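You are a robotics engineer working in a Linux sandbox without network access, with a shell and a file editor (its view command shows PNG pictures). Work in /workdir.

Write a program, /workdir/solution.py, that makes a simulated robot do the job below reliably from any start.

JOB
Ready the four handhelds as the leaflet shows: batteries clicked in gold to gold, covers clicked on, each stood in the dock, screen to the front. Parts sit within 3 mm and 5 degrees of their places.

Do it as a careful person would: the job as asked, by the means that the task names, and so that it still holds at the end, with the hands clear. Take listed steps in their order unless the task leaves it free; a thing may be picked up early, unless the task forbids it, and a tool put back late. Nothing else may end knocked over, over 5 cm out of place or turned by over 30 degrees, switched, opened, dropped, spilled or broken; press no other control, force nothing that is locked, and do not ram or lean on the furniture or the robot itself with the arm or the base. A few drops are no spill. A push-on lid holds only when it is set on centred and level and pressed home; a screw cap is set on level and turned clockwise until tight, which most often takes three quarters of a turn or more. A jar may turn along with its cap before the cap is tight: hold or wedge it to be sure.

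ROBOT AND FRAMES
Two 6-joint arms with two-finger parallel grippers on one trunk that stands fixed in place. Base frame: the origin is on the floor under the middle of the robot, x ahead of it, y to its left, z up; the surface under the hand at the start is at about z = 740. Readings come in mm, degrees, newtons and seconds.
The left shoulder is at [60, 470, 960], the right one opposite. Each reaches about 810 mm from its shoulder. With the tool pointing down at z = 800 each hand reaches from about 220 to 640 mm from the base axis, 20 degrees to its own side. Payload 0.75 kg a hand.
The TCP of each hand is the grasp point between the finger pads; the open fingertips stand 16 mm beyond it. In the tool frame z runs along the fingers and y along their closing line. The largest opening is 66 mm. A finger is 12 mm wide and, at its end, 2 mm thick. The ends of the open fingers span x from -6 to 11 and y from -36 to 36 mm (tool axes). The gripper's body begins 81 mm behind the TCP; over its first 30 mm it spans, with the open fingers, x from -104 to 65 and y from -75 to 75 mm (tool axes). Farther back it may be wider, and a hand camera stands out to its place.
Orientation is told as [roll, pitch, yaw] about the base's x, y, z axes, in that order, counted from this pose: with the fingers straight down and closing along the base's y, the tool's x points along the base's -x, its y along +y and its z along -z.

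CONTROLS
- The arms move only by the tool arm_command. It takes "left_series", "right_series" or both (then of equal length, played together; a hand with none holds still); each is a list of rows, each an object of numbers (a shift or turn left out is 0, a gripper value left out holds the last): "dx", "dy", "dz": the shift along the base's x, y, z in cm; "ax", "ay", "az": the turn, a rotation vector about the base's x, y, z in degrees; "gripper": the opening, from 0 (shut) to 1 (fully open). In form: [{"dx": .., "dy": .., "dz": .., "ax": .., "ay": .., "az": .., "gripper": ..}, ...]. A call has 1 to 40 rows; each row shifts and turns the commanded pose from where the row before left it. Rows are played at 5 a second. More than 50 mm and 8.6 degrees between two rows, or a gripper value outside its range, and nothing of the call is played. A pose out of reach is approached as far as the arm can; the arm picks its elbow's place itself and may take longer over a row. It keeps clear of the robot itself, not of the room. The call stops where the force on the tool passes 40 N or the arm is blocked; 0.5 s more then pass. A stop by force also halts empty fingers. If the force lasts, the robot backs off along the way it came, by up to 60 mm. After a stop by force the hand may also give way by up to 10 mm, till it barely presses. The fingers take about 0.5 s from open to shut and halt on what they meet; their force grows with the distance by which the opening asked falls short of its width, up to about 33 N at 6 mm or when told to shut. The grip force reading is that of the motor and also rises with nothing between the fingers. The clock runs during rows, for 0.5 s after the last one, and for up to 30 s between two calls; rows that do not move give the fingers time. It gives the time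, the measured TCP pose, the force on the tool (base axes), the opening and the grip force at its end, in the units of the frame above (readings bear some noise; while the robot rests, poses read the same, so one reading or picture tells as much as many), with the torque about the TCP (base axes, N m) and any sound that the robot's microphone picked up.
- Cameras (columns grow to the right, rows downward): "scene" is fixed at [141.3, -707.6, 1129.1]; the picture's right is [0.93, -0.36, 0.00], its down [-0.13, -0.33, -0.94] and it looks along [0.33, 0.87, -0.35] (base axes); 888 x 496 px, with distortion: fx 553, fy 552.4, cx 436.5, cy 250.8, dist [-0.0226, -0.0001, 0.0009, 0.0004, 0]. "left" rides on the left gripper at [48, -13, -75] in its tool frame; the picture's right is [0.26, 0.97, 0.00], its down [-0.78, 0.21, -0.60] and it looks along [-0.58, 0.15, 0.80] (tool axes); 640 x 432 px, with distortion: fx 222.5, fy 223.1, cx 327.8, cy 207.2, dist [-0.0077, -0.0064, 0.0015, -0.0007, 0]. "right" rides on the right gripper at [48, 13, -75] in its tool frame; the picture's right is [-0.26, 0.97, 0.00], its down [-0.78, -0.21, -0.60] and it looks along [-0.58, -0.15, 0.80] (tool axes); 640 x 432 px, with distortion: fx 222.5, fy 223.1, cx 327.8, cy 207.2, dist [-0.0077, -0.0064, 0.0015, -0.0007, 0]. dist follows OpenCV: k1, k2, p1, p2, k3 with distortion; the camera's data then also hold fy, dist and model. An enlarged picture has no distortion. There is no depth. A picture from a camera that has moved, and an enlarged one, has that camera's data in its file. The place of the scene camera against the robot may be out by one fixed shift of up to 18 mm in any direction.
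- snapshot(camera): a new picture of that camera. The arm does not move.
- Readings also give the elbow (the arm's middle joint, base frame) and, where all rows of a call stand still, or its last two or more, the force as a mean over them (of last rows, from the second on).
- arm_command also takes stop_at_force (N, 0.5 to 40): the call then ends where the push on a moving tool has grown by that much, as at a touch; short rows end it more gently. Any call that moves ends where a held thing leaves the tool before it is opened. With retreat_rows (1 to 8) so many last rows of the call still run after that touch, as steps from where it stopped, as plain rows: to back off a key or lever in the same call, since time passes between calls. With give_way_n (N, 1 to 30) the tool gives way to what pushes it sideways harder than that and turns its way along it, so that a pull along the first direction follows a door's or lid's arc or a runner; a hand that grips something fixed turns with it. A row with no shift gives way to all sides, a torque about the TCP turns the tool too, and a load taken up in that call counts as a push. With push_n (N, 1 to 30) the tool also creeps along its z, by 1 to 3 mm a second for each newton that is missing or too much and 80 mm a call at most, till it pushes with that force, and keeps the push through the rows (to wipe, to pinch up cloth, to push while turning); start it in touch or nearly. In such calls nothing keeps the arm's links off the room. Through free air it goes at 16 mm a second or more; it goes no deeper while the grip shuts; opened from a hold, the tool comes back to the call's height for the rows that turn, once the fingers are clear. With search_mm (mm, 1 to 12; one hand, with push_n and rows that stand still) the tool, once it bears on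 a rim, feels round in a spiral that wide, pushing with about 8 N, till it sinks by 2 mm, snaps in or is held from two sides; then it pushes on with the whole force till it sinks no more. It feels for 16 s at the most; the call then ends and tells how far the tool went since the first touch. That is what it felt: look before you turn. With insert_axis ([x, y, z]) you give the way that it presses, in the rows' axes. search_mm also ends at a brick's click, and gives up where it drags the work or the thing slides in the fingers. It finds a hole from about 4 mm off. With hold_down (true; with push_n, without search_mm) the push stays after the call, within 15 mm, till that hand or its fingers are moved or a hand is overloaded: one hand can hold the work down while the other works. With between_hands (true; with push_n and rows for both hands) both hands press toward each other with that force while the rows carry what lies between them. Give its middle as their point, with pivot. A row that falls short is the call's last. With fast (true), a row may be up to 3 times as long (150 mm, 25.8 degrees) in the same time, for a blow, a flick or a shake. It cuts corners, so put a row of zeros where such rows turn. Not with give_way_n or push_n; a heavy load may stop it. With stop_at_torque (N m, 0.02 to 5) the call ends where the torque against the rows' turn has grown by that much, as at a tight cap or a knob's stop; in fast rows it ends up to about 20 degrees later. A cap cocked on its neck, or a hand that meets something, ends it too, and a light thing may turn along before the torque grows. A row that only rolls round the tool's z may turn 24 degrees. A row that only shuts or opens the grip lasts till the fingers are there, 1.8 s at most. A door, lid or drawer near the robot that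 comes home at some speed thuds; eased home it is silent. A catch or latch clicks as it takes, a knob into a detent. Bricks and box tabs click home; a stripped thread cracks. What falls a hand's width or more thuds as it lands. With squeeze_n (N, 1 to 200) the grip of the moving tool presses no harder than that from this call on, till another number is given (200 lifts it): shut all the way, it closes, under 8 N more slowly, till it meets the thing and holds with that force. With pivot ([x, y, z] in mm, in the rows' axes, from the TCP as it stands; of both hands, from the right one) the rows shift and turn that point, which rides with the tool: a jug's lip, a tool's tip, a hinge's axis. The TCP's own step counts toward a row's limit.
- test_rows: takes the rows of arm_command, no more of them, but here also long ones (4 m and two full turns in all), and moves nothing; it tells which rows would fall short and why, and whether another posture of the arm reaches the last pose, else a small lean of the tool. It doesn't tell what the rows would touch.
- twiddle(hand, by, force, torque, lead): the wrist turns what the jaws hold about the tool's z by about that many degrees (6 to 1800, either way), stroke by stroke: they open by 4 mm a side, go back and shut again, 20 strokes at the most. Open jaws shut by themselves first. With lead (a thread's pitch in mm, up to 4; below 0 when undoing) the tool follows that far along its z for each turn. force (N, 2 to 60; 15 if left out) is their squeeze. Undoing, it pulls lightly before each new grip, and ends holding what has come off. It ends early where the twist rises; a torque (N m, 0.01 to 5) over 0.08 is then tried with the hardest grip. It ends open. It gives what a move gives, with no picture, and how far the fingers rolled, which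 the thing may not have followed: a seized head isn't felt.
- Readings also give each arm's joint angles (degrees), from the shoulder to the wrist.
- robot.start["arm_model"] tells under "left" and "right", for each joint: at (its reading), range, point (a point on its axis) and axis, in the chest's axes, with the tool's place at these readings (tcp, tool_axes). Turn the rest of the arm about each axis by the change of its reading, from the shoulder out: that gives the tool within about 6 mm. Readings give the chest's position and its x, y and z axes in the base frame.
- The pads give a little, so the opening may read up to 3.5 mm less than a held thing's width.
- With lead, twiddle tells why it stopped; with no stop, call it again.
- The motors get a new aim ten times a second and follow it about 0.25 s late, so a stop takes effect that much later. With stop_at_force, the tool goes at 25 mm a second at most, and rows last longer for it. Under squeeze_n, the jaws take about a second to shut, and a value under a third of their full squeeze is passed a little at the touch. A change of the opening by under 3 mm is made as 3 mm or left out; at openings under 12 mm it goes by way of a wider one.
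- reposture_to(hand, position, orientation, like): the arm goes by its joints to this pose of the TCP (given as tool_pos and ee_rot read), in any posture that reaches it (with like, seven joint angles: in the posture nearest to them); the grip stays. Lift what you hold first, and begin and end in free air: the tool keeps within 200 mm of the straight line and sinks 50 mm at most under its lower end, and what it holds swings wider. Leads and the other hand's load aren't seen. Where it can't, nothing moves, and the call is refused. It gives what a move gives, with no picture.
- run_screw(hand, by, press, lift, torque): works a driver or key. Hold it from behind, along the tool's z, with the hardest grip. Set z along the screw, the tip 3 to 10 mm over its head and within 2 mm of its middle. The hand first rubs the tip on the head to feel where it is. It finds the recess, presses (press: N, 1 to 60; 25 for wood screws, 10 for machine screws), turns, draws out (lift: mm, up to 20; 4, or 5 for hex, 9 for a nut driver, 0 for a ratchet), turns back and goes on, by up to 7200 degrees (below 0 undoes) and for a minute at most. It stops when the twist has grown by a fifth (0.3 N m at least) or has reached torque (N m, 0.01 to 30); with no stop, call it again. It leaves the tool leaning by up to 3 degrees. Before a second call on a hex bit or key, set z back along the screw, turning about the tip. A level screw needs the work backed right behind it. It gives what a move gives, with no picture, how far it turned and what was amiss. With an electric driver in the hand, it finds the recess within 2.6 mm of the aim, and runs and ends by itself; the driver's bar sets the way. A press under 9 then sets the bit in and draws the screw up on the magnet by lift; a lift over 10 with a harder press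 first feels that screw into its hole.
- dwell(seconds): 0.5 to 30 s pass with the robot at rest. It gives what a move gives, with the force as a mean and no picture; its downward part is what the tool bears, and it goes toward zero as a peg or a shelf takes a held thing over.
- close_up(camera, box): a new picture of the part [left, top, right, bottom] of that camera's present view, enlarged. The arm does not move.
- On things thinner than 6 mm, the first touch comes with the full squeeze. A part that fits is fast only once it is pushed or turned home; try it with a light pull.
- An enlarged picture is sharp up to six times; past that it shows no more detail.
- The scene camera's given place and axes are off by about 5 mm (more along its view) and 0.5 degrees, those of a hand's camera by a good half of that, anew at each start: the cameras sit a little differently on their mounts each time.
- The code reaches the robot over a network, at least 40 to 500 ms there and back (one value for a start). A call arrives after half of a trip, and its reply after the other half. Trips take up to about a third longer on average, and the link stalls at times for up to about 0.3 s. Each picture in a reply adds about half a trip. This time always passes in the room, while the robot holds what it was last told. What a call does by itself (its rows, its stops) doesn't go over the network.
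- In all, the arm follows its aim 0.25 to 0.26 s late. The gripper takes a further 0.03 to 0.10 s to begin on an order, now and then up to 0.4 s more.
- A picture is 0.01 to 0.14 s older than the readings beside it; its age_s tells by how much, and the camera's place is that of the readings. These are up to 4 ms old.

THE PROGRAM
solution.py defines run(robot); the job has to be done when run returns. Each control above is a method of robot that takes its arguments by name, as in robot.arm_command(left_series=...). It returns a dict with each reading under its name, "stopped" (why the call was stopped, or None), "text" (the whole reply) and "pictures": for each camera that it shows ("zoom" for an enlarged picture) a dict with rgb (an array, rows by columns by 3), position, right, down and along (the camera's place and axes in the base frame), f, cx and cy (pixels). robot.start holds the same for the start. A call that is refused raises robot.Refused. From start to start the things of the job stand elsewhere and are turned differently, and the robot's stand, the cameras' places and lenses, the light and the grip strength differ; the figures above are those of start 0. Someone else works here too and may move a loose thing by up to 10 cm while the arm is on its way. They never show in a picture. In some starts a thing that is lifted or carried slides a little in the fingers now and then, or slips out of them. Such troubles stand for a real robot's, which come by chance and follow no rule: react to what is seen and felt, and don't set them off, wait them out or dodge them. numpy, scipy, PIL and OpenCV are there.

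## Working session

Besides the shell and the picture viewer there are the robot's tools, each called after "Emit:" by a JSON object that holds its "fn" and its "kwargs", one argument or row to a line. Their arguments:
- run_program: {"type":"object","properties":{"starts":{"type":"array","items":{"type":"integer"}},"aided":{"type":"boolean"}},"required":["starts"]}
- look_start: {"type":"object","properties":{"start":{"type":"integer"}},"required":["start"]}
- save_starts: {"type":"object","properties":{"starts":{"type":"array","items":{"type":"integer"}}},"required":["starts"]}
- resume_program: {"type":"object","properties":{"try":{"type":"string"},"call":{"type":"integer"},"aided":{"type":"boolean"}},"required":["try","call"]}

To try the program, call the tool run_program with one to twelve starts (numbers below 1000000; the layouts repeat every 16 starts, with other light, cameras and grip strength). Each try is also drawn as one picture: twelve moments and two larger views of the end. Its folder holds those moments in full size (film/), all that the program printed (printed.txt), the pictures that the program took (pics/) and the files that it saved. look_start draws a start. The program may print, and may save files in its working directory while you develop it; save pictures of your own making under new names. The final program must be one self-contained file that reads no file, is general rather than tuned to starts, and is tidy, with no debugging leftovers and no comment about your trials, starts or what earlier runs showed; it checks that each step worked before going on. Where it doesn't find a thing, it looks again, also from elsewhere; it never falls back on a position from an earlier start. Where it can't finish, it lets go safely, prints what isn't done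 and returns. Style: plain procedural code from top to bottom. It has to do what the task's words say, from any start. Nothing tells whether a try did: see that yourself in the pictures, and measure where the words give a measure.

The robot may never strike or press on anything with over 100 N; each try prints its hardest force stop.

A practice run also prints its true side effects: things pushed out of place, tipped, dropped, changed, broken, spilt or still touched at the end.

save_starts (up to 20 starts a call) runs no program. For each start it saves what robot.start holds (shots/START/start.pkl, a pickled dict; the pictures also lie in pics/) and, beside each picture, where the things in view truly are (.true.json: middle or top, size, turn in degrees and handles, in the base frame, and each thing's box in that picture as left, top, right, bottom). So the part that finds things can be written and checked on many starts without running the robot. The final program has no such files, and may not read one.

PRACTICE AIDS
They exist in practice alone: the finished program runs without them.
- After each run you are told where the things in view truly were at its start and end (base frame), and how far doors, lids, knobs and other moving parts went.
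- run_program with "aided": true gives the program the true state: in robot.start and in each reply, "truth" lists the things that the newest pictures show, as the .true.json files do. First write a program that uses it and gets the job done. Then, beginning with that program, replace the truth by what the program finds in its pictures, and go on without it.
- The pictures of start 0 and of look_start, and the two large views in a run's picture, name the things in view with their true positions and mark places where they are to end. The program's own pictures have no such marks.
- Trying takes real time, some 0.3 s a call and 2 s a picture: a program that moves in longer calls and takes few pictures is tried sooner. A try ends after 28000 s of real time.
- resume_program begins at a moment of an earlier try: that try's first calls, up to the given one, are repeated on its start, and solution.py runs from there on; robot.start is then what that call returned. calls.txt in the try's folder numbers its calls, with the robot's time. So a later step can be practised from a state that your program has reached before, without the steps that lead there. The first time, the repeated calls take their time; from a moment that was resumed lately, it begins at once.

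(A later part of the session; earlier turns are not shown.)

```bash
cd /workdir && wc -l src/*.py && cat src/1_base.py src/2_vision.py
```

```text
  348 src/1_base.py
  263 src/2_vision.py
  245 src/3_motion.py
  179 src/4_survey.py
  227 src/5_plan.py
  304 src/6_steps.py
 1566 total
"""Readies four handhelds: batteries in, covers on, each stood in the dock.

Lengths are in mm and poses are 4x4 matrices in the base frame. Things are found by fitting the
edges of small models to hand-camera pictures. The same pictures calibrate the soft arms.
"""
from itertools import combinations, islice, permutations, product

import cv2
import numpy as np

DEG = np.pi / 180
TABLE = 740.0
SIDE = {"left": 1.0, "right": -1.0}
OTHER = {"left": "right", "right": "left"}

ARMS = {}       # hand -> readings, calibration and what it holds
THINGS = []     # what lies or stands on the table, each a dict with kind and pose
PULLS = []      # the shifts by which the dock has been drawn nearer


class Mishap(Exception):
    """A step did not work: the table has to be looked over before going on."""


# ---------------------------------------------------------------- poses

def rot(vector):
    return cv2.Rodrigues(np.asarray(vector, float))[0]


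def rotvec(matrix):
    return cv2.Rodrigues(np.ascontiguousarray(matrix[:3, :3]))[0].ravel()


def pose(rotation, position):
    result = np.eye(4)
    result[:3, :3], result[:3, 3] = rotation, position
    return result


def frame(x=0.0, y=0.0, z=0.0, roll=0.0, pitch=0.0, yaw=0.0):
    return pose(rot([0, 0, yaw * DEG]) @ rot([0, pitch * DEG, 0]) @ rot([roll * DEG, 0, 0]), [x, y, z])


def inv(p):
    return pose(p[:3, :3].T, -p[:3, :3].T @ p[:3, 3])


def apply(p, points):
    return np.asarray(points) @ p[:3, :3].T + p[:3, 3]


def shifted(p, vector):
    return pose(p[:3, :3], p[:3, 3] + vector)


def raised(p, height):
    return shifted(p, [0, 0, height])


def nudged(p, step):
    """The pose after a shift and a turn about its own origin, both in the outer axes."""
    return pose(rot(step[3:]) @ p[:3, :3], p[:3, 3] + step[:3])


def difference(a, b):
    """The step that nudges b onto a."""
    return np.r_[a[:3, 3] - b[:3, 3], rotvec(a[:3, :3] @ b[:3, :3].T)]


def distance(a, b):
    return np.linalg.norm(a[:3, 3] - b[:3, 3])


def angle(a, b):
    return np.linalg.norm(difference(a, b)[3:]) / DEG


def heading(p):
    return np.arctan2(p[1, 0], p[0, 0]) / DEG


def unit(vectors):
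    return vectors / (np.linalg.norm(vectors, axis=-1, keepdims=True) + 1e-12)


# ---------------------------------------------------------------- the arms

DOWN = frame(pitch=180)
UPPER_ARM, FOREARM, HAND = np.array([59.55, 0.0, 300.0]), 300.0, 199.8
JOINT_MIN = np.radians([-175, -104, 16, -175, 8, -175])
JOINT_MAX = np.radians([175, 70, 178, 175, 126, 175])

# Calibration of one arm: joint offsets, sag per N m, shift of the base, the camera's turn on its mount.
OFFSET, SAG, SHIFT, MOUNT = slice(0, 6), slice(6, 12), slice(12, 15), slice(15, 18)
CAL_START = np.r_[np.zeros(6), np.radians([0, 0, -0.12, -0.4, -0.4, 0]), np.zeros(6)]
CAL_SPREAD = np.r_[np.radians([0.8, 0.8, 0.8, 3, 3, 3, 0.01, 0.04, 0.08, 0.3, 0.2, 0.01]),
                   [6, 6, 5], np.radians([0.25, 0.25, 0.25])]


def shoulder(hand):
    return np.array([60.0, 470.0 * SIDE[hand], 960.0])


def chain(hand, q):
    """The tool's pose, and a point on the axis and the axis of every joint."""
    s = -SIDE[hand]
    r1 = rot([0, 0, s * q[0]])
    r3 = r1 @ rot([0, q[1] + q[2], 0])
    r4 = r3 @ rot([0, 0, s * q[3]])
    r6 = r4 @ rot([0, q[4], 0]) @ rot([0, 0, s * q[5]])
    base = shoulder(hand)
    elbow = base + r1 @ rot([0, q[1], 0]) @ UPPER_ARM
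    wrist = elbow + r3[:, 2] * FOREARM
    axes = np.array([[0, 0, s], r1[:, 1], r1[:, 1], s * r3[:, 2], r4[:, 1], s * r6[:, 2]])
    return pose(r6, wrist + r6[:, 2] * HAND), np.array([base, base, elbow, wrist, wrist, wrist]), axes


def joints_for(hand, tool):
    """Joint angles of the nominal arm, elbow up; beyond its reach the arm is stretched."""
    s = -SIDE[hand]
    wrist = tool[:3, 3] - HAND * tool[:3, 2] - shoulder(hand)
    upper, crook = np.linalg.norm(UPPER_ARM), np.arctan2(UPPER_ARM[0], UPPER_ARM[2])
    bend = np.arccos(np.clip((wrist @ wrist - upper ** 2 - FOREARM ** 2) / (2 * upper * FOREARM), -1, 1))
    q1 = np.arctan2(wrist[1], wrist[0])
    q2 = (np.arctan2(np.hypot(*wrist[:2]), wrist[2]) - crook
          - np.arctan2(FOREARM * np.sin(bend), upper + FOREARM * np.cos(bend)))
    q3 = bend + crook
    m = (rot([0, 0, q1]) @ rot([0, q2 + q3, 0])).T @ tool[:3, :3]
    return np.array([s * q1, q2, q3, s * np.arctan2(m[1, 2], m[0, 2]), np.arccos(np.clip(m[2, 2], -1, 1)),
                     s * np.arctan2(m[2, 1], -m[2, 0])])


def weight_torques(hand, q):
    tool, points, axes = chain(hand, q)
    centres = np.array([(points[1] + points[2]) / 2, (points[2] + points[3]) / 2, apply(tool, [-10, 0, -115])])
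    weights = np.array([7.8, 7.4, 7.4]) * (np.array([1, 2, 5]) >= np.arange(6)[:, None])
    levers = np.einsum("jk,jki->ji", weights, centres - points[:, None]) / 1000
    return levers[:, 0] * axes[:, 1] - levers[:, 1] * axes[:, 0]


def joint_errors(hand, q):
    cal = ARMS[hand]["cal"]
    return cal[OFFSET] + cal[SAG] * weight_torques(hand, q)


def tool_at(hand, q):
    """Where the tool truly is when the joints read q."""
    return shifted(chain(hand, q + joint_errors(hand, q))[0], ARMS[hand]["cal"][SHIFT])


def tool_now(hand):
    return tool_at(hand, ARMS[hand]["q"])


def mount(hand):
    arm = ARMS[hand]
    return nudged(arm["mount"], np.r_[arm["mount shift"], arm["cal"][MOUNT]])


def solve(hand, tool):
    """What the joints have to read for the tool to be truly at this pose."""
    q = joints_for(hand, shifted(tool, -ARMS[hand]["cal"][SHIFT]))
    return q - joint_errors(hand, q)


def spare(hand, tool):
    """Degrees left at the tightest joint, or mm left of the arm's length if that is less."""
    cal = ARMS[hand]["cal"]
    tool = shifted(tool, -cal[SHIFT])
    q = joints_for(hand, tool) - cal[OFFSET]
    length = np.linalg.norm(UPPER_ARM) + FOREARM - np.linalg.norm(apply(tool, [0, 0, -HAND]) - shoulder(hand))
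    return min((q - JOINT_MIN).min() / DEG, (JOINT_MAX - q).min() / DEG, length)


def read_tool(reply, hand):
    return frame(*reply[hand + "_tool_pos"], *reply[hand + "_ee_rot"]) @ DOWN


def read_camera(picture):
    u, _, vt = np.linalg.svd(np.array([picture["right"], picture["down"], picture["along"]]).T)
    return pose(u @ vt, picture["position"])


def take_readings(reply):
    for hand, arm in ARMS.items():
        arm.update(q=joints_for(hand, read_tool(reply, hand)), width=reply[hand + "_grip_width"],
                   force=np.array(reply[hand + "_force"]))
    return reply


def start_arms(start):
    for hand in SIDE:
        picture = start["pictures"][hand]
        ARMS[hand] = {"cal": CAL_START.copy(), "mount": inv(read_tool(start, hand)) @ read_camera(picture),
                      "mount shift": np.zeros(3), "lens": (picture["f"], np.array([picture["cx"], picture["cy"]])),
                      "held": None, "grasp": None, "clicked": False, "adrift": True}
    take_readings(start)
    for hand, arm in ARMS.items():
        arm["aim"] = aim_for(hand, arm["q"])


# ---------------------------------------------------------------- shapes

# Cross-sections of a finger from its tip back: z, range of x, range of y beyond half the opening.
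FINGER = [(14.5, (-2, 9), (0, 2.8)), (-17, (-13, 15.5), (2, 16)), (-33, (-19, 21), (3, 24)),
          (-52, (-23, 27), (3, 27)), (-78, (-30, 26), (0, 34))]

SIZE = {"handheld": np.array([55.8, 148, 20]), "battery": np.array([36, 58, 14.0]),
        "cover": np.array([45, 67, 12.5]), "dock": np.array([364, 106, 18.0])}
PARTS = ["battery", "cover"]
SEAT = {"battery": frame(0, 6, 12), "cover": frame(0, 6, 16.3)}     # in the handheld; +y is its gold, upper end
CUP_SIZE = np.array([72, 36, 42.0])
CUPS = [frame(88 * (k - 1.5), 4, 50.3, roll=-12) for k in range(4)]  # middle of each rim; -y is the dock's front
WALLS = [(0, 70.5, 34.6, 45), (90, 34.6, 70.5, 42), (180, 70.5, 34.6, 38), (270, 34.6, 70.5, 42)]
HALF_TURN = frame(yaw=180)
OVER = frame(pitch=180)                                              # turns a handheld over about its length
SLOTS = [cup @ frame(z=40, roll=90) @ OVER for cup in CUPS]          # a handheld that stands in the cup
LEAN = frame(0, -74, -1.2, roll=3) @ frame(0, 74)                    # how it leans there when it is let go
YELLOW, BLUE, LIGHT = 0, 1, 2


def finger_sections(width, side):
    return np.array([[[x, side * (width / 2 + y), z] for x in xs for y in ys] for z, xs, ys in FINGER])


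def boxes_of(thing, at=None):
    """The thing as solid boxes, each a pose and a size."""
    at = thing["pose"] if at is None else at
    boxes = [(at, SIZE[thing["kind"]])] + [(at @ SEAT[part], SIZE[part]) for part in thing["parts"]]
    if thing["kind"] == "dock":
        boxes += [(at @ cup @ frame(z=-CUP_SIZE[2] / 2), CUP_SIZE) for cup in CUPS]
    return boxes


def outline_edges(at, size, radius, channel, sign, foot=1.0):
    """Edges of a rounded box, seen where they form its outline; foot weighs those of the underside."""
    edges, half, axes = [], size / 2 - radius, np.eye(3)
    for k, si, sj in product(range(3), (-1, 1), (-1, 1)):
        n1, n2 = si * axes[(k + 1) % 3], sj * axes[(k + 2) % 3]
        middle, along = (n1 + n2) * half, axes[k] * half
        weight = foot if (n1 + n2)[2] < 0 else 1.0
        if weight:
            edges.append((apply(at, middle - along), apply(at, middle + along), at[:3, :3] @ n1, at[:3, :3] @ n2,
                          radius, True, channel, sign, weight))
    return edges


def patch_edges(at, width, length, channel, sign, sides=4):
    """Edges of a rectangle on a face that looks along the z of at; the fourth side is the one at +y."""
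    half = np.array([width, length, 0]) / 2
    edges = []
    for out in np.array([[1, 0, 0], [-1, 0, 0], [0, -1, 0], [0, 1, 0]])[:sides]:
        along = np.abs(out[[1, 0, 2]]) * half
        edges.append((apply(at, out * half - along), apply(at, out * half + along), at[:3, 2], at[:3, :3] @ out,
                      0.0, False, channel, sign, 1.0))
    return edges


def battery_edges(at):
    edges = outline_edges(at, SIZE["battery"], 1.4, BLUE, 1) + patch_edges(at @ frame(0, -8, 7.1), 22.2, 30.2, BLUE, -1)
    for x in (-10, 0, 10):
        edges += patch_edges(at @ frame(x, 23.5, 7.2), 6.1, 11, BLUE, -1, sides=3)
    return edges


def cover_edges(at):
    edges = outline_edges(at, SIZE["cover"], 1.5, LIGHT, -1, foot=0.15)
    for y in (-12, -6, 0, 6, 12):
        edges += patch_edges(at @ frame(0, y, 6.75), 24, 1.6, LIGHT, 1)[2:]
    return edges


def handheld_edges(parts):
    edges = (outline_edges(frame(), SIZE["handheld"], 4.5, YELLOW, 1)
             + patch_edges(frame(0, -52, 10.1), 34.1, 12.1, YELLOW, -1)             # the label
             + patch_edges(OVER @ frame(0, 0, 10.1), 46.8, 136.6, YELLOW, -1)       # the front panel
             + patch_edges(OVER @ frame(0, 30.4, 10.1), 42.2, 66.6, LIGHT, 1)       # the screen
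             + patch_edges(OVER @ frame(0, -15.9, 10.1), 26, 9.4, YELLOW, 1))       # the orange key
    if "cover" in parts:
        return edges + cover_edges(SEAT["cover"])
    if "battery" in parts:
        return edges + battery_edges(SEAT["battery"])
    edges += patch_edges(frame(0, 6.1, 4.9), 36.6, 58.4, YELLOW, -1)
    for x in (-10, 0, 10):
        edges += patch_edges(frame(x, 29.5, 5.2), 6.1, 9.1, LIGHT, 1)
    return edges


def dock_edges():
    edges = outline_edges(frame(z=1), SIZE["dock"] - [0, 0, 2], 4, LIGHT, -1, foot=0.15)
    for cup in CUPS:
        for turn, width, depth, height in WALLS:
            wall = cup @ frame(yaw=turn) @ frame(0, -depth / 2, -height / 2, roll=90)
            edges += patch_edges(wall, width, height, LIGHT, -1)[2 * bool(turn % 180):]
        edges += patch_edges(cup @ frame(0, -17.5, -17.3, roll=90), 14, 14, LIGHT, -1)       # the number
        for x in (-10, 0, 10):
            edges += patch_edges(cup @ frame(x, 0, -33.5), 4.5, 4.5, YELLOW, 1)              # the contacts
    return edges


def sample_edges(edges, step):
    """Edges as arrays of points along them."""
    counts = [max(2, int(np.linalg.norm(e[1] - e[0]) / step)) for e in edges]
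    start, end, *rest = [np.repeat(np.array(column), counts, axis=0) for column in zip(*edges)]
    share = np.concatenate([(np.arange(n) + 0.75) / (n + 0.5) for n in counts])[:, None]
    model = dict(zip(("n1", "n2", "radius", "outline", "channel", "sign", "weight"), rest))
    return dict(model, point=start + share * (end - start), along=unit(end - start))


def model_of(thing):
    """The thing's edge points, and the boxes by which it hides its own edges."""
    kind, parts = thing["kind"], thing["parts"]
    if kind == "handheld":
        rim = [(frame(22.5 * s, 0, 8), np.array([8, 100, 4])) for s in (-1, 1)]
        rim += [(frame(0, 6.1 + 33.4 * s, 8), np.array([50, 8, 4])) for s in (-1, 1)]
        solid = [(frame(z=-2.5), np.array([51, 143, 11]))] + [(SEAT[part], SIZE[part] - 1.6) for part in parts[-1:]]
        return sample_edges(handheld_edges(parts), 3), rim + solid
    if kind == "dock":
        walls = [(cup @ frame(yaw=turn) @ frame(0, 3 - depth / 2, -height / 2 - 1), np.array([width - 2, 4, height]))
                 for cup in CUPS for turn, width, depth, height in WALLS]
        return sample_edges(dock_edges(), 4), walls
    return sample_edges(battery_edges(frame()) if kind == "battery" else cover_edges(frame()), 3), []


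def new_thing(kind, at, parts=(), slot=None, on=None):
    """A handheld may have parts and stand in a slot of the dock; a loose thing may lie on another."""
    return {"kind": kind, "pose": at, "parts": list(parts), "slot": slot, "on": on}


def things(kind):
    return [thing for thing in THINGS if thing["kind"] == kind]


def docked():
    return [handheld for handheld in things("handheld") if handheld["slot"] is not None]


def forget(thing):
    THINGS[:] = [other for other in THINGS if other is not thing]


def flat(thing, at):
    """The pose of the thing when it lies level on the table near this pose, with the same face up."""
    level = frame(at[0, 3], at[1, 3], yaw=np.arctan2(-at[0, 1], at[1, 1]) / DEG, pitch=180 * (at[2, 2] < 0))
    return raised(level, TABLE - min(place[2, 3] - size[2] / 2 for place, size in boxes_of(thing, level)))


# ---------------------------------------------------------------- seeing

CONTRAST = np.array([0.5, 0.35, 0.45])
RAIL = 0.78     # the gripper's rail hides what lies farther below the optical axis than this slope
SCATTER = np.random.default_rng(0).uniform(-1, 1, (900, 6)) * (np.arange(900) > 0)[:, None]


def make_view(hand, picture):
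    """A picture as yellowness, blueness and brightness, with the pixels that the fingers leave free."""
    rgb = cv2.GaussianBlur(picture["rgb"].astype(np.float32), (0, 0), 0.8)
    total = rgb.sum(2) + 30
    yellow = 3 * (rgb[..., :2].mean(2) - rgb[..., 2]) / total
    arm = ARMS[hand]
    arm["q"] = joints_for(hand, read_camera(picture) @ inv(arm["mount"]))
    view = {"hand": hand, "q": arm["q"], "width": arm["width"], "image": np.dstack([yellow, -yellow, np.log(total)]),
            "f": picture["f"], "centre": np.array([picture["cx"], picture["cy"]])}
    update_view(view)
    return view


def update_view(view):
    """Places the view's camera by the present calibration and masks the gripper."""
    hand = view["hand"]
    view["camera"] = tool_at(hand, view["q"]) @ mount(hand)
    free = np.ones(view["image"].shape[:2], np.uint8)
    free[max(0, int(view["centre"][1] + RAIL * view["f"])):] = 0
    for side in (-1, 1):
        corners = project(view, apply(inv(mount(hand)), finger_sections(view["width"], side)))
        for k in range(len(corners) - 1):
            hull = cv2.convexHull(corners[k:k + 2].reshape(-1, 2).round().astype(np.int32))
            cv2.fillConvexPoly(free, hull, 0)
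    free = cv2.erode(free, np.ones((5, 5), np.uint8), borderValue=0)
    view["free"] = free.astype(bool)


def project(view, points):
    return points[..., :2] / np.maximum(points[..., 2:], 5.0) * view["f"] + view["centre"]


def lookup(image, pixels, *channel):
    column = np.clip(pixels[..., 0] + 0.5, 0, image.shape[1] - 1).astype(int)
    row = np.clip(pixels[..., 1] + 0.5, 0, image.shape[0] - 1).astype(int)
    return image[(row, column, *channel)]


def hidden(eye, points, boxes):
    result = np.zeros(len(points), bool)
    for at, size in boxes:
        start = apply(inv(at), eye)
        ray = apply(inv(at), points) - start + 1e-9
        a, b = (-size / 2 - start) / ray, (size / 2 - start) / ray
        enter, leave = np.minimum(a, b).max(1), np.maximum(a, b).min(1)
        result |= (enter < leave) & (enter < 1) & (leave > 0)
    return result


def facing_edges(view, model, at, boxes):
    """The model's edge points that no solid hides, in the camera's frame, with their outward directions."""
    local = inv(view["camera"]) @ at
    point = apply(local, model["point"])
    along, n1, n2 = [model[key] @ local[:3, :3].T for key in ("along", "n1", "n2")]
    ray = unit(point)
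    a, b = (n1 * ray).sum(1), (n2 * ray).sum(1)
    out = unit(np.cross(along, ray))
    out *= np.sign((out * (n2 + n1 * model["outline"][:, None])).sum(1))[:, None]
    point = point + out * model["radius"][:, None]
    index = np.nonzero(np.where(model["outline"], a * b < 0, a < -0.12) & (point[:, 2] > 15))[0]
    index = index[~hidden(view["camera"][:3, 3], apply(view["camera"], point[index]), boxes)]
    return index, point[index], out[index]


def rough_fit(view, model, at, boxes, spread):
    """Tries poses within the spread, in narrowing rounds, for the best contrast across the edges."""
    for scale in (2.0, 0.8, 0.3):
        index, point, out = facing_edges(view, model, at, boxes)
        if lookup(view["free"], project(view, point)).sum() < 8:
            break
        keep = slice(None, None, 1 + len(index) // 130)
        index, point, out = index[keep], point[keep], out[keep]
        local = inv(view["camera"]) @ at
        steps = SCATTER * spread * scale
        shift, turn = steps[:, :3] @ local[:3, :3].T, steps[:, 3:] @ local[:3, :3].T
        pixels = project(view, point + shift[:, None] + np.cross(turn[:, None], point - local[:3, 3]))
        reach = np.maximum(1.5, np.clip(0.2 * scale * spread[:3].max(), 0.7, 5) * view["f"] / point[:, 2:])
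        across = unit(out[:, :2]) * reach
        channel = model["channel"][index]
        step = lookup(view["image"], pixels - across, channel) - lookup(view["image"], pixels + across, channel)
        score = np.tanh(step * model["sign"][index] / CONTRAST[channel])
        best = steps[np.where(lookup(view["free"], pixels), score, 0.15).sum(1).argmax()]
        at = at @ nudged(frame(), best)
    return at


def find_edges(view, model, at, boxes, reach):
    """Searches the picture across each visible edge point; gives the finds and how many were sought."""
    index, point, out = facing_edges(view, model, at, boxes)
    pixels = project(view, point)
    free = lookup(view["free"], pixels)
    index, pixels, out = index[free], pixels[free], out[free]
    if not len(index):
        return index, pixels, out, 0
    across, offsets, rows = unit(out[:, :2]), np.arange(-reach - 2.0, reach + 3), np.arange(len(index))
    profile = 0
    for aside in (-1.5, 0, 1.5):
        line = (pixels + aside * across[:, ::-1] * [1, -1])[:, None] + offsets[:, None] * across[:, None]
        profile = profile + cv2.remap(view["image"], line.astype(np.float32), None, cv2.INTER_LINEAR,
                                      borderMode=cv2.BORDER_REPLICATE)[rows, :, model["channel"][index]]
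    slope = (profile[:, :-2] - profile[:, 2:]) / 6 * model["sign"][index][:, None]
    left, middle, right, offsets = slope[:, :-2], slope[:, 1:-1], slope[:, 2:], offsets[2:-2]
    peak = (middle >= left) & (middle > right) & (middle > 0.025)
    merit = np.sqrt(np.where(peak, middle, 0)) * np.exp(-0.5 * (offsets / reach) ** 2)
    k = merit.argmax(1)
    left, middle, right, found = left[rows, k], middle[rows, k], right[rows, k], peak[rows, k]
    offset = offsets[k] + 0.5 * (left - right) / np.minimum(left - 2 * middle + right, -1e-9)
    return index[found], (pixels + offset[:, None] * across)[found], out[found], len(index)


def edge_errors(view, model, at, index, pixels, out):
    """Pixel distances of the finds from the model's edges, and how a nudge of the model changes them."""
    camera = view["camera"]
    point = apply(at, model["point"][index])
    ray = np.c_[(pixels - view["centre"]) / view["f"], np.ones(len(index))]
    normal = unit(np.cross(model["along"][index] @ at[:3, :3].T @ camera[:3, :3], ray))
    normal *= np.sign((normal * out).sum(1))[:, None]
    local = apply(inv(camera), point)
    scale = view["f"] / local[:, 2] / np.linalg.norm(normal[:, :2], axis=1)
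    slope = normal @ camera[:3, :3].T * scale[:, None]
    error = ((normal * local).sum(1) + model["radius"][index]) * scale
    return error, np.c_[slope, np.cross(point - at[:3, 3], slope)]


def fine_fit(view, model, at, boxes, guess, spread, reaches=(6, 4, 3, 3)):
    """Least-squares fit of the edges, held to the guess by the spread."""
    axes = np.kron(np.eye(2), guess[:3, :3])
    prior = axes @ np.diag(spread ** -2.0) @ axes.T
    for reach in reaches:
        index, pixels, out, sought = find_edges(view, model, at, boxes, reach)
        if len(index) < 10:
            return {"pose": at, "share": 0.0, "count": 0}
        for k in range(3):
            error, slope = edge_errors(view, model, at, index, pixels, out)
            noise = max(0.6, reach / (3 + 2 * k))
            weight = model["weight"][index] / (noise ** 2 + error ** 2) / 4
            info = slope.T @ (slope * weight[:, None])
            at = nudged(at, -np.linalg.solve(info + prior, slope.T @ (weight * error) + prior @ difference(at, guess)))
    count = (np.abs(error) < np.maximum(1.0, 0.5 * np.linalg.norm(slope[:, :3], axis=1))).sum()
    doubt = np.sqrt(np.linalg.eigvalsh(np.linalg.inv(info + prior)[:3, :3])[-1])
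    return {"pose": at, "share": count / sought, "count": count, "info": info, "doubt": doubt}


def spread_of(x, y, z, roll, pitch, yaw):
    """How far a guess may be off, in mm and degrees along the thing's own axes."""
    return np.array([x, y, z, roll * DEG, pitch * DEG, yaw * DEG])


def locate(view, thing, guess, spread, scope=1.0):
    """Fits the thing to the view near the guess; the scope widens or narrows the search."""
    model, own = model_of(thing)
    others = [box for other in THINGS if other is not thing and distance(other["pose"], guess) > 8
              for box in boxes_of(other)]
    at = rough_fit(view, model, guess, others + [(guess @ place, size) for place, size in own], spread * scope)
    for reaches in ((7, 4), (3, 3)):
        fit = fine_fit(view, model, at, others + [(at @ place, size) for place, size in own], guess, spread, reaches)
        at = fit["pose"]
    needed = 0.9 if fit["count"] < 24 else 0.5 if thing["kind"] == "dock" or thing["on"] else 0.65
    fit["good"] = fit["count"] >= 14 and fit["share"] > needed
    fit["merit"] = fit["count"] * fit["share"] ** 2 * fit["good"]
    return fit


def candidates(view, kind, height):
    """Places where a patch of the kind's colour and size shows in the view laid flat at this height."""
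    cell = 6 if kind == "dock" else 4
    x, y = np.meshgrid(np.arange(120, 800, cell), np.arange(-760, 760, cell))
    local = apply(inv(view["camera"]), np.dstack([x, y, np.full(x.shape, height)]))
    pixels = project(view, local)
    seen = lookup(view["free"], pixels) & (np.linalg.norm(local, axis=2) < 2.3 * (view["camera"][2, 3] - height))
    if seen.sum() < 200:
        return []
    yellow, _, light = np.moveaxis(lookup(view["image"], pixels), 2, 0)
    table = seen & (light >= np.percentile(light[seen], 50))
    yellow = yellow - np.median(yellow[table])
    if kind in ("handheld", "battery"):
        value = np.clip(yellow / 0.6 if kind == "handheld" else -yellow / 0.4, 0, 1)
    else:
        value = np.clip(np.median(light[table]) - light - 0.15, 0, 0.8) / 0.8 * (np.abs(yellow) < 0.3)
    value = (value * seen).astype(np.float32)
    half = SIZE[kind][:2] / 2
    radius = int(np.hypot(*half) / cell) + 4
    u, v = np.mgrid[-radius:radius + 1, -radius:radius + 1][::-1] * cell
    yaws, scores = np.arange(0, 180, 5 if kind == "dock" else 10), []
    for cos, sin in zip(np.cos(yaws * DEG), np.sin(yaws * DEG)):
        beyond = np.maximum(np.abs(u * cos + v * sin) - half[0], np.abs(v * cos - u * sin) - half[1])
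        inside, ring = beyond < 0, (beyond > cell) & (beyond < 3.5 * cell)
        kernel = (inside / inside.sum() - ring / ring.sum()).astype(np.float32)
        scores.append(cv2.filter2D(value, -1, kernel, borderType=cv2.BORDER_CONSTANT))
    score, best, result = np.max(scores, 0), np.argmax(scores, 0), []
    while score.max() > 0.3 and len(result) < (1 if kind == "dock" else 8):
        k = np.unravel_index(score.argmax(), score.shape)
        result.append(frame(x[k], y[k], height - SIZE[kind][2] / 3, yaw=yaws[best[k]]))
        score[np.hypot(x - x[k], y - y[k]) < 40] = 0
    return result


def calibrate_mount(hand, views):
    """Places the camera against the fingers, whose outline shows in the brightest of many views."""
    edges, half = [], views[0]["width"] / 2
    for s in (-1, 1):
        upper, lower = np.array([8.4, s * half, 13.9]), np.array([-1.2, s * half, 13.9])
        for a, b, out in ((upper + [0, s * 2.36, 0], [14.8, s * (half + 15.3), -17.1], [1, 0, 1]),
                          (upper, lower, [0, -s, 1]), (lower, [-17.7, s * (half + 4.5), -32.1], [0, -s, 0])):
            edges.append((a, np.array(b), [-0.6, 0, -0.8], out, 0.0, False, LIGHT, -1, 1.0))
    view = dict(views[0], image=np.max([v["image"] for v in views], 0), camera=ARMS[hand]["mount"],
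                free=np.ones_like(views[0]["free"]))
    model, spread = sample_edges(edges, 1.5), spread_of(5, 5, 5, 0.05, 0.05, 0.05)
    fit = fine_fit(view, model, rough_fit(view, model, frame(), [], spread), [], frame(), spread, (10, 6, 4, 3, 3))
    if fit["share"] > 0.5:
        ARMS[hand]["mount shift"] = -fit["pose"][:3, 3]
    return fit["share"] > 0.5


def calibrate_arms(views):
    """Adjusts both arms' calibration and the things' places so that all sightings agree."""
    hands, n = list(ARMS), len(CAL_START)
    first_view = 2 * n + 3 * len(THINGS)
    shake = np.tile(spread_of(0.8, 0.8, 0.6, 0.2, 0.2, 0.1), len(views))
    prior = np.r_[np.tile(CAL_SPREAD, 2), np.tile(spread_of(100, 100, 30, 0, 0, 30)[[0, 1, 5]], len(THINGS)), shake] ** -2
    column = {id(thing): 2 * n + 3 * k for k, thing in enumerate(THINGS)}
    blocks = []
    for k, view in enumerate(views):
        hand, q = view["hand"], view["q"]
        tool, points, axes = chain(hand, q)
        camera = tool_at(hand, q) @ mount(hand)
        joints = np.r_[np.cross(axes, camera[:3, 3] - points).T, axes.T]
        by_cal = np.c_[joints, joints * weight_torques(hand, q), np.eye(6)[:, :3], np.r_[np.zeros((3, 3)), tool[:3, :3]]]
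        for sighting in view["sightings"]:
            thing, seen, lever, rows = sighting["thing"], camera @ sighting["local"], np.eye(6), np.zeros((6, len(prior)))
            lever[:3, 3:] = np.cross(np.eye(3), seen[:3, 3] - camera[:3, 3]).T
            rows[:, n * hands.index(hand):][:, :n] = lever @ by_cal
            rows[:, first_view + 6 * k:][:, :6] = lever
            rows[:, column[id(thing)]:][:, :3] = -np.eye(6)[:, [0, 1, 5]]
            root = np.linalg.cholesky(sighting["info"] + 1e-6 * np.eye(6)).T
            blocks.append((root @ rows, root @ difference(seen, thing["pose"])))
    if not blocks:
        return
    rows, errors = np.array([b[0] for b in blocks]), np.array([b[1] for b in blocks])
    strayed = np.zeros(len(prior))
    strayed[:2 * n] = np.concatenate([ARMS[hand]["cal"] - CAL_START for hand in hands])
    weight = np.ones(len(blocks))
    for _ in range(5):
        weighted = (rows * weight[:, None, None]).reshape(-1, len(prior)).T
        step = -np.linalg.solve(weighted @ rows.reshape(-1, len(prior)) + np.diag(prior),
                                weighted @ errors.ravel() + prior * strayed)
        weight = 1 / (1 + ((rows @ step + errors) ** 2).sum(1) / 12)
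    for k, hand in enumerate(hands):
        ARMS[hand]["cal"] = ARMS[hand]["cal"] + step[n * k:n * k + n]
    for thing in THINGS:
        x, y, yaw = step[column[id(thing)]:][:3]
        thing["pose"] = nudged(thing["pose"], np.array([x, y, 0, 0, 0, yaw]))
    for view in views:
        update_view(view)
```

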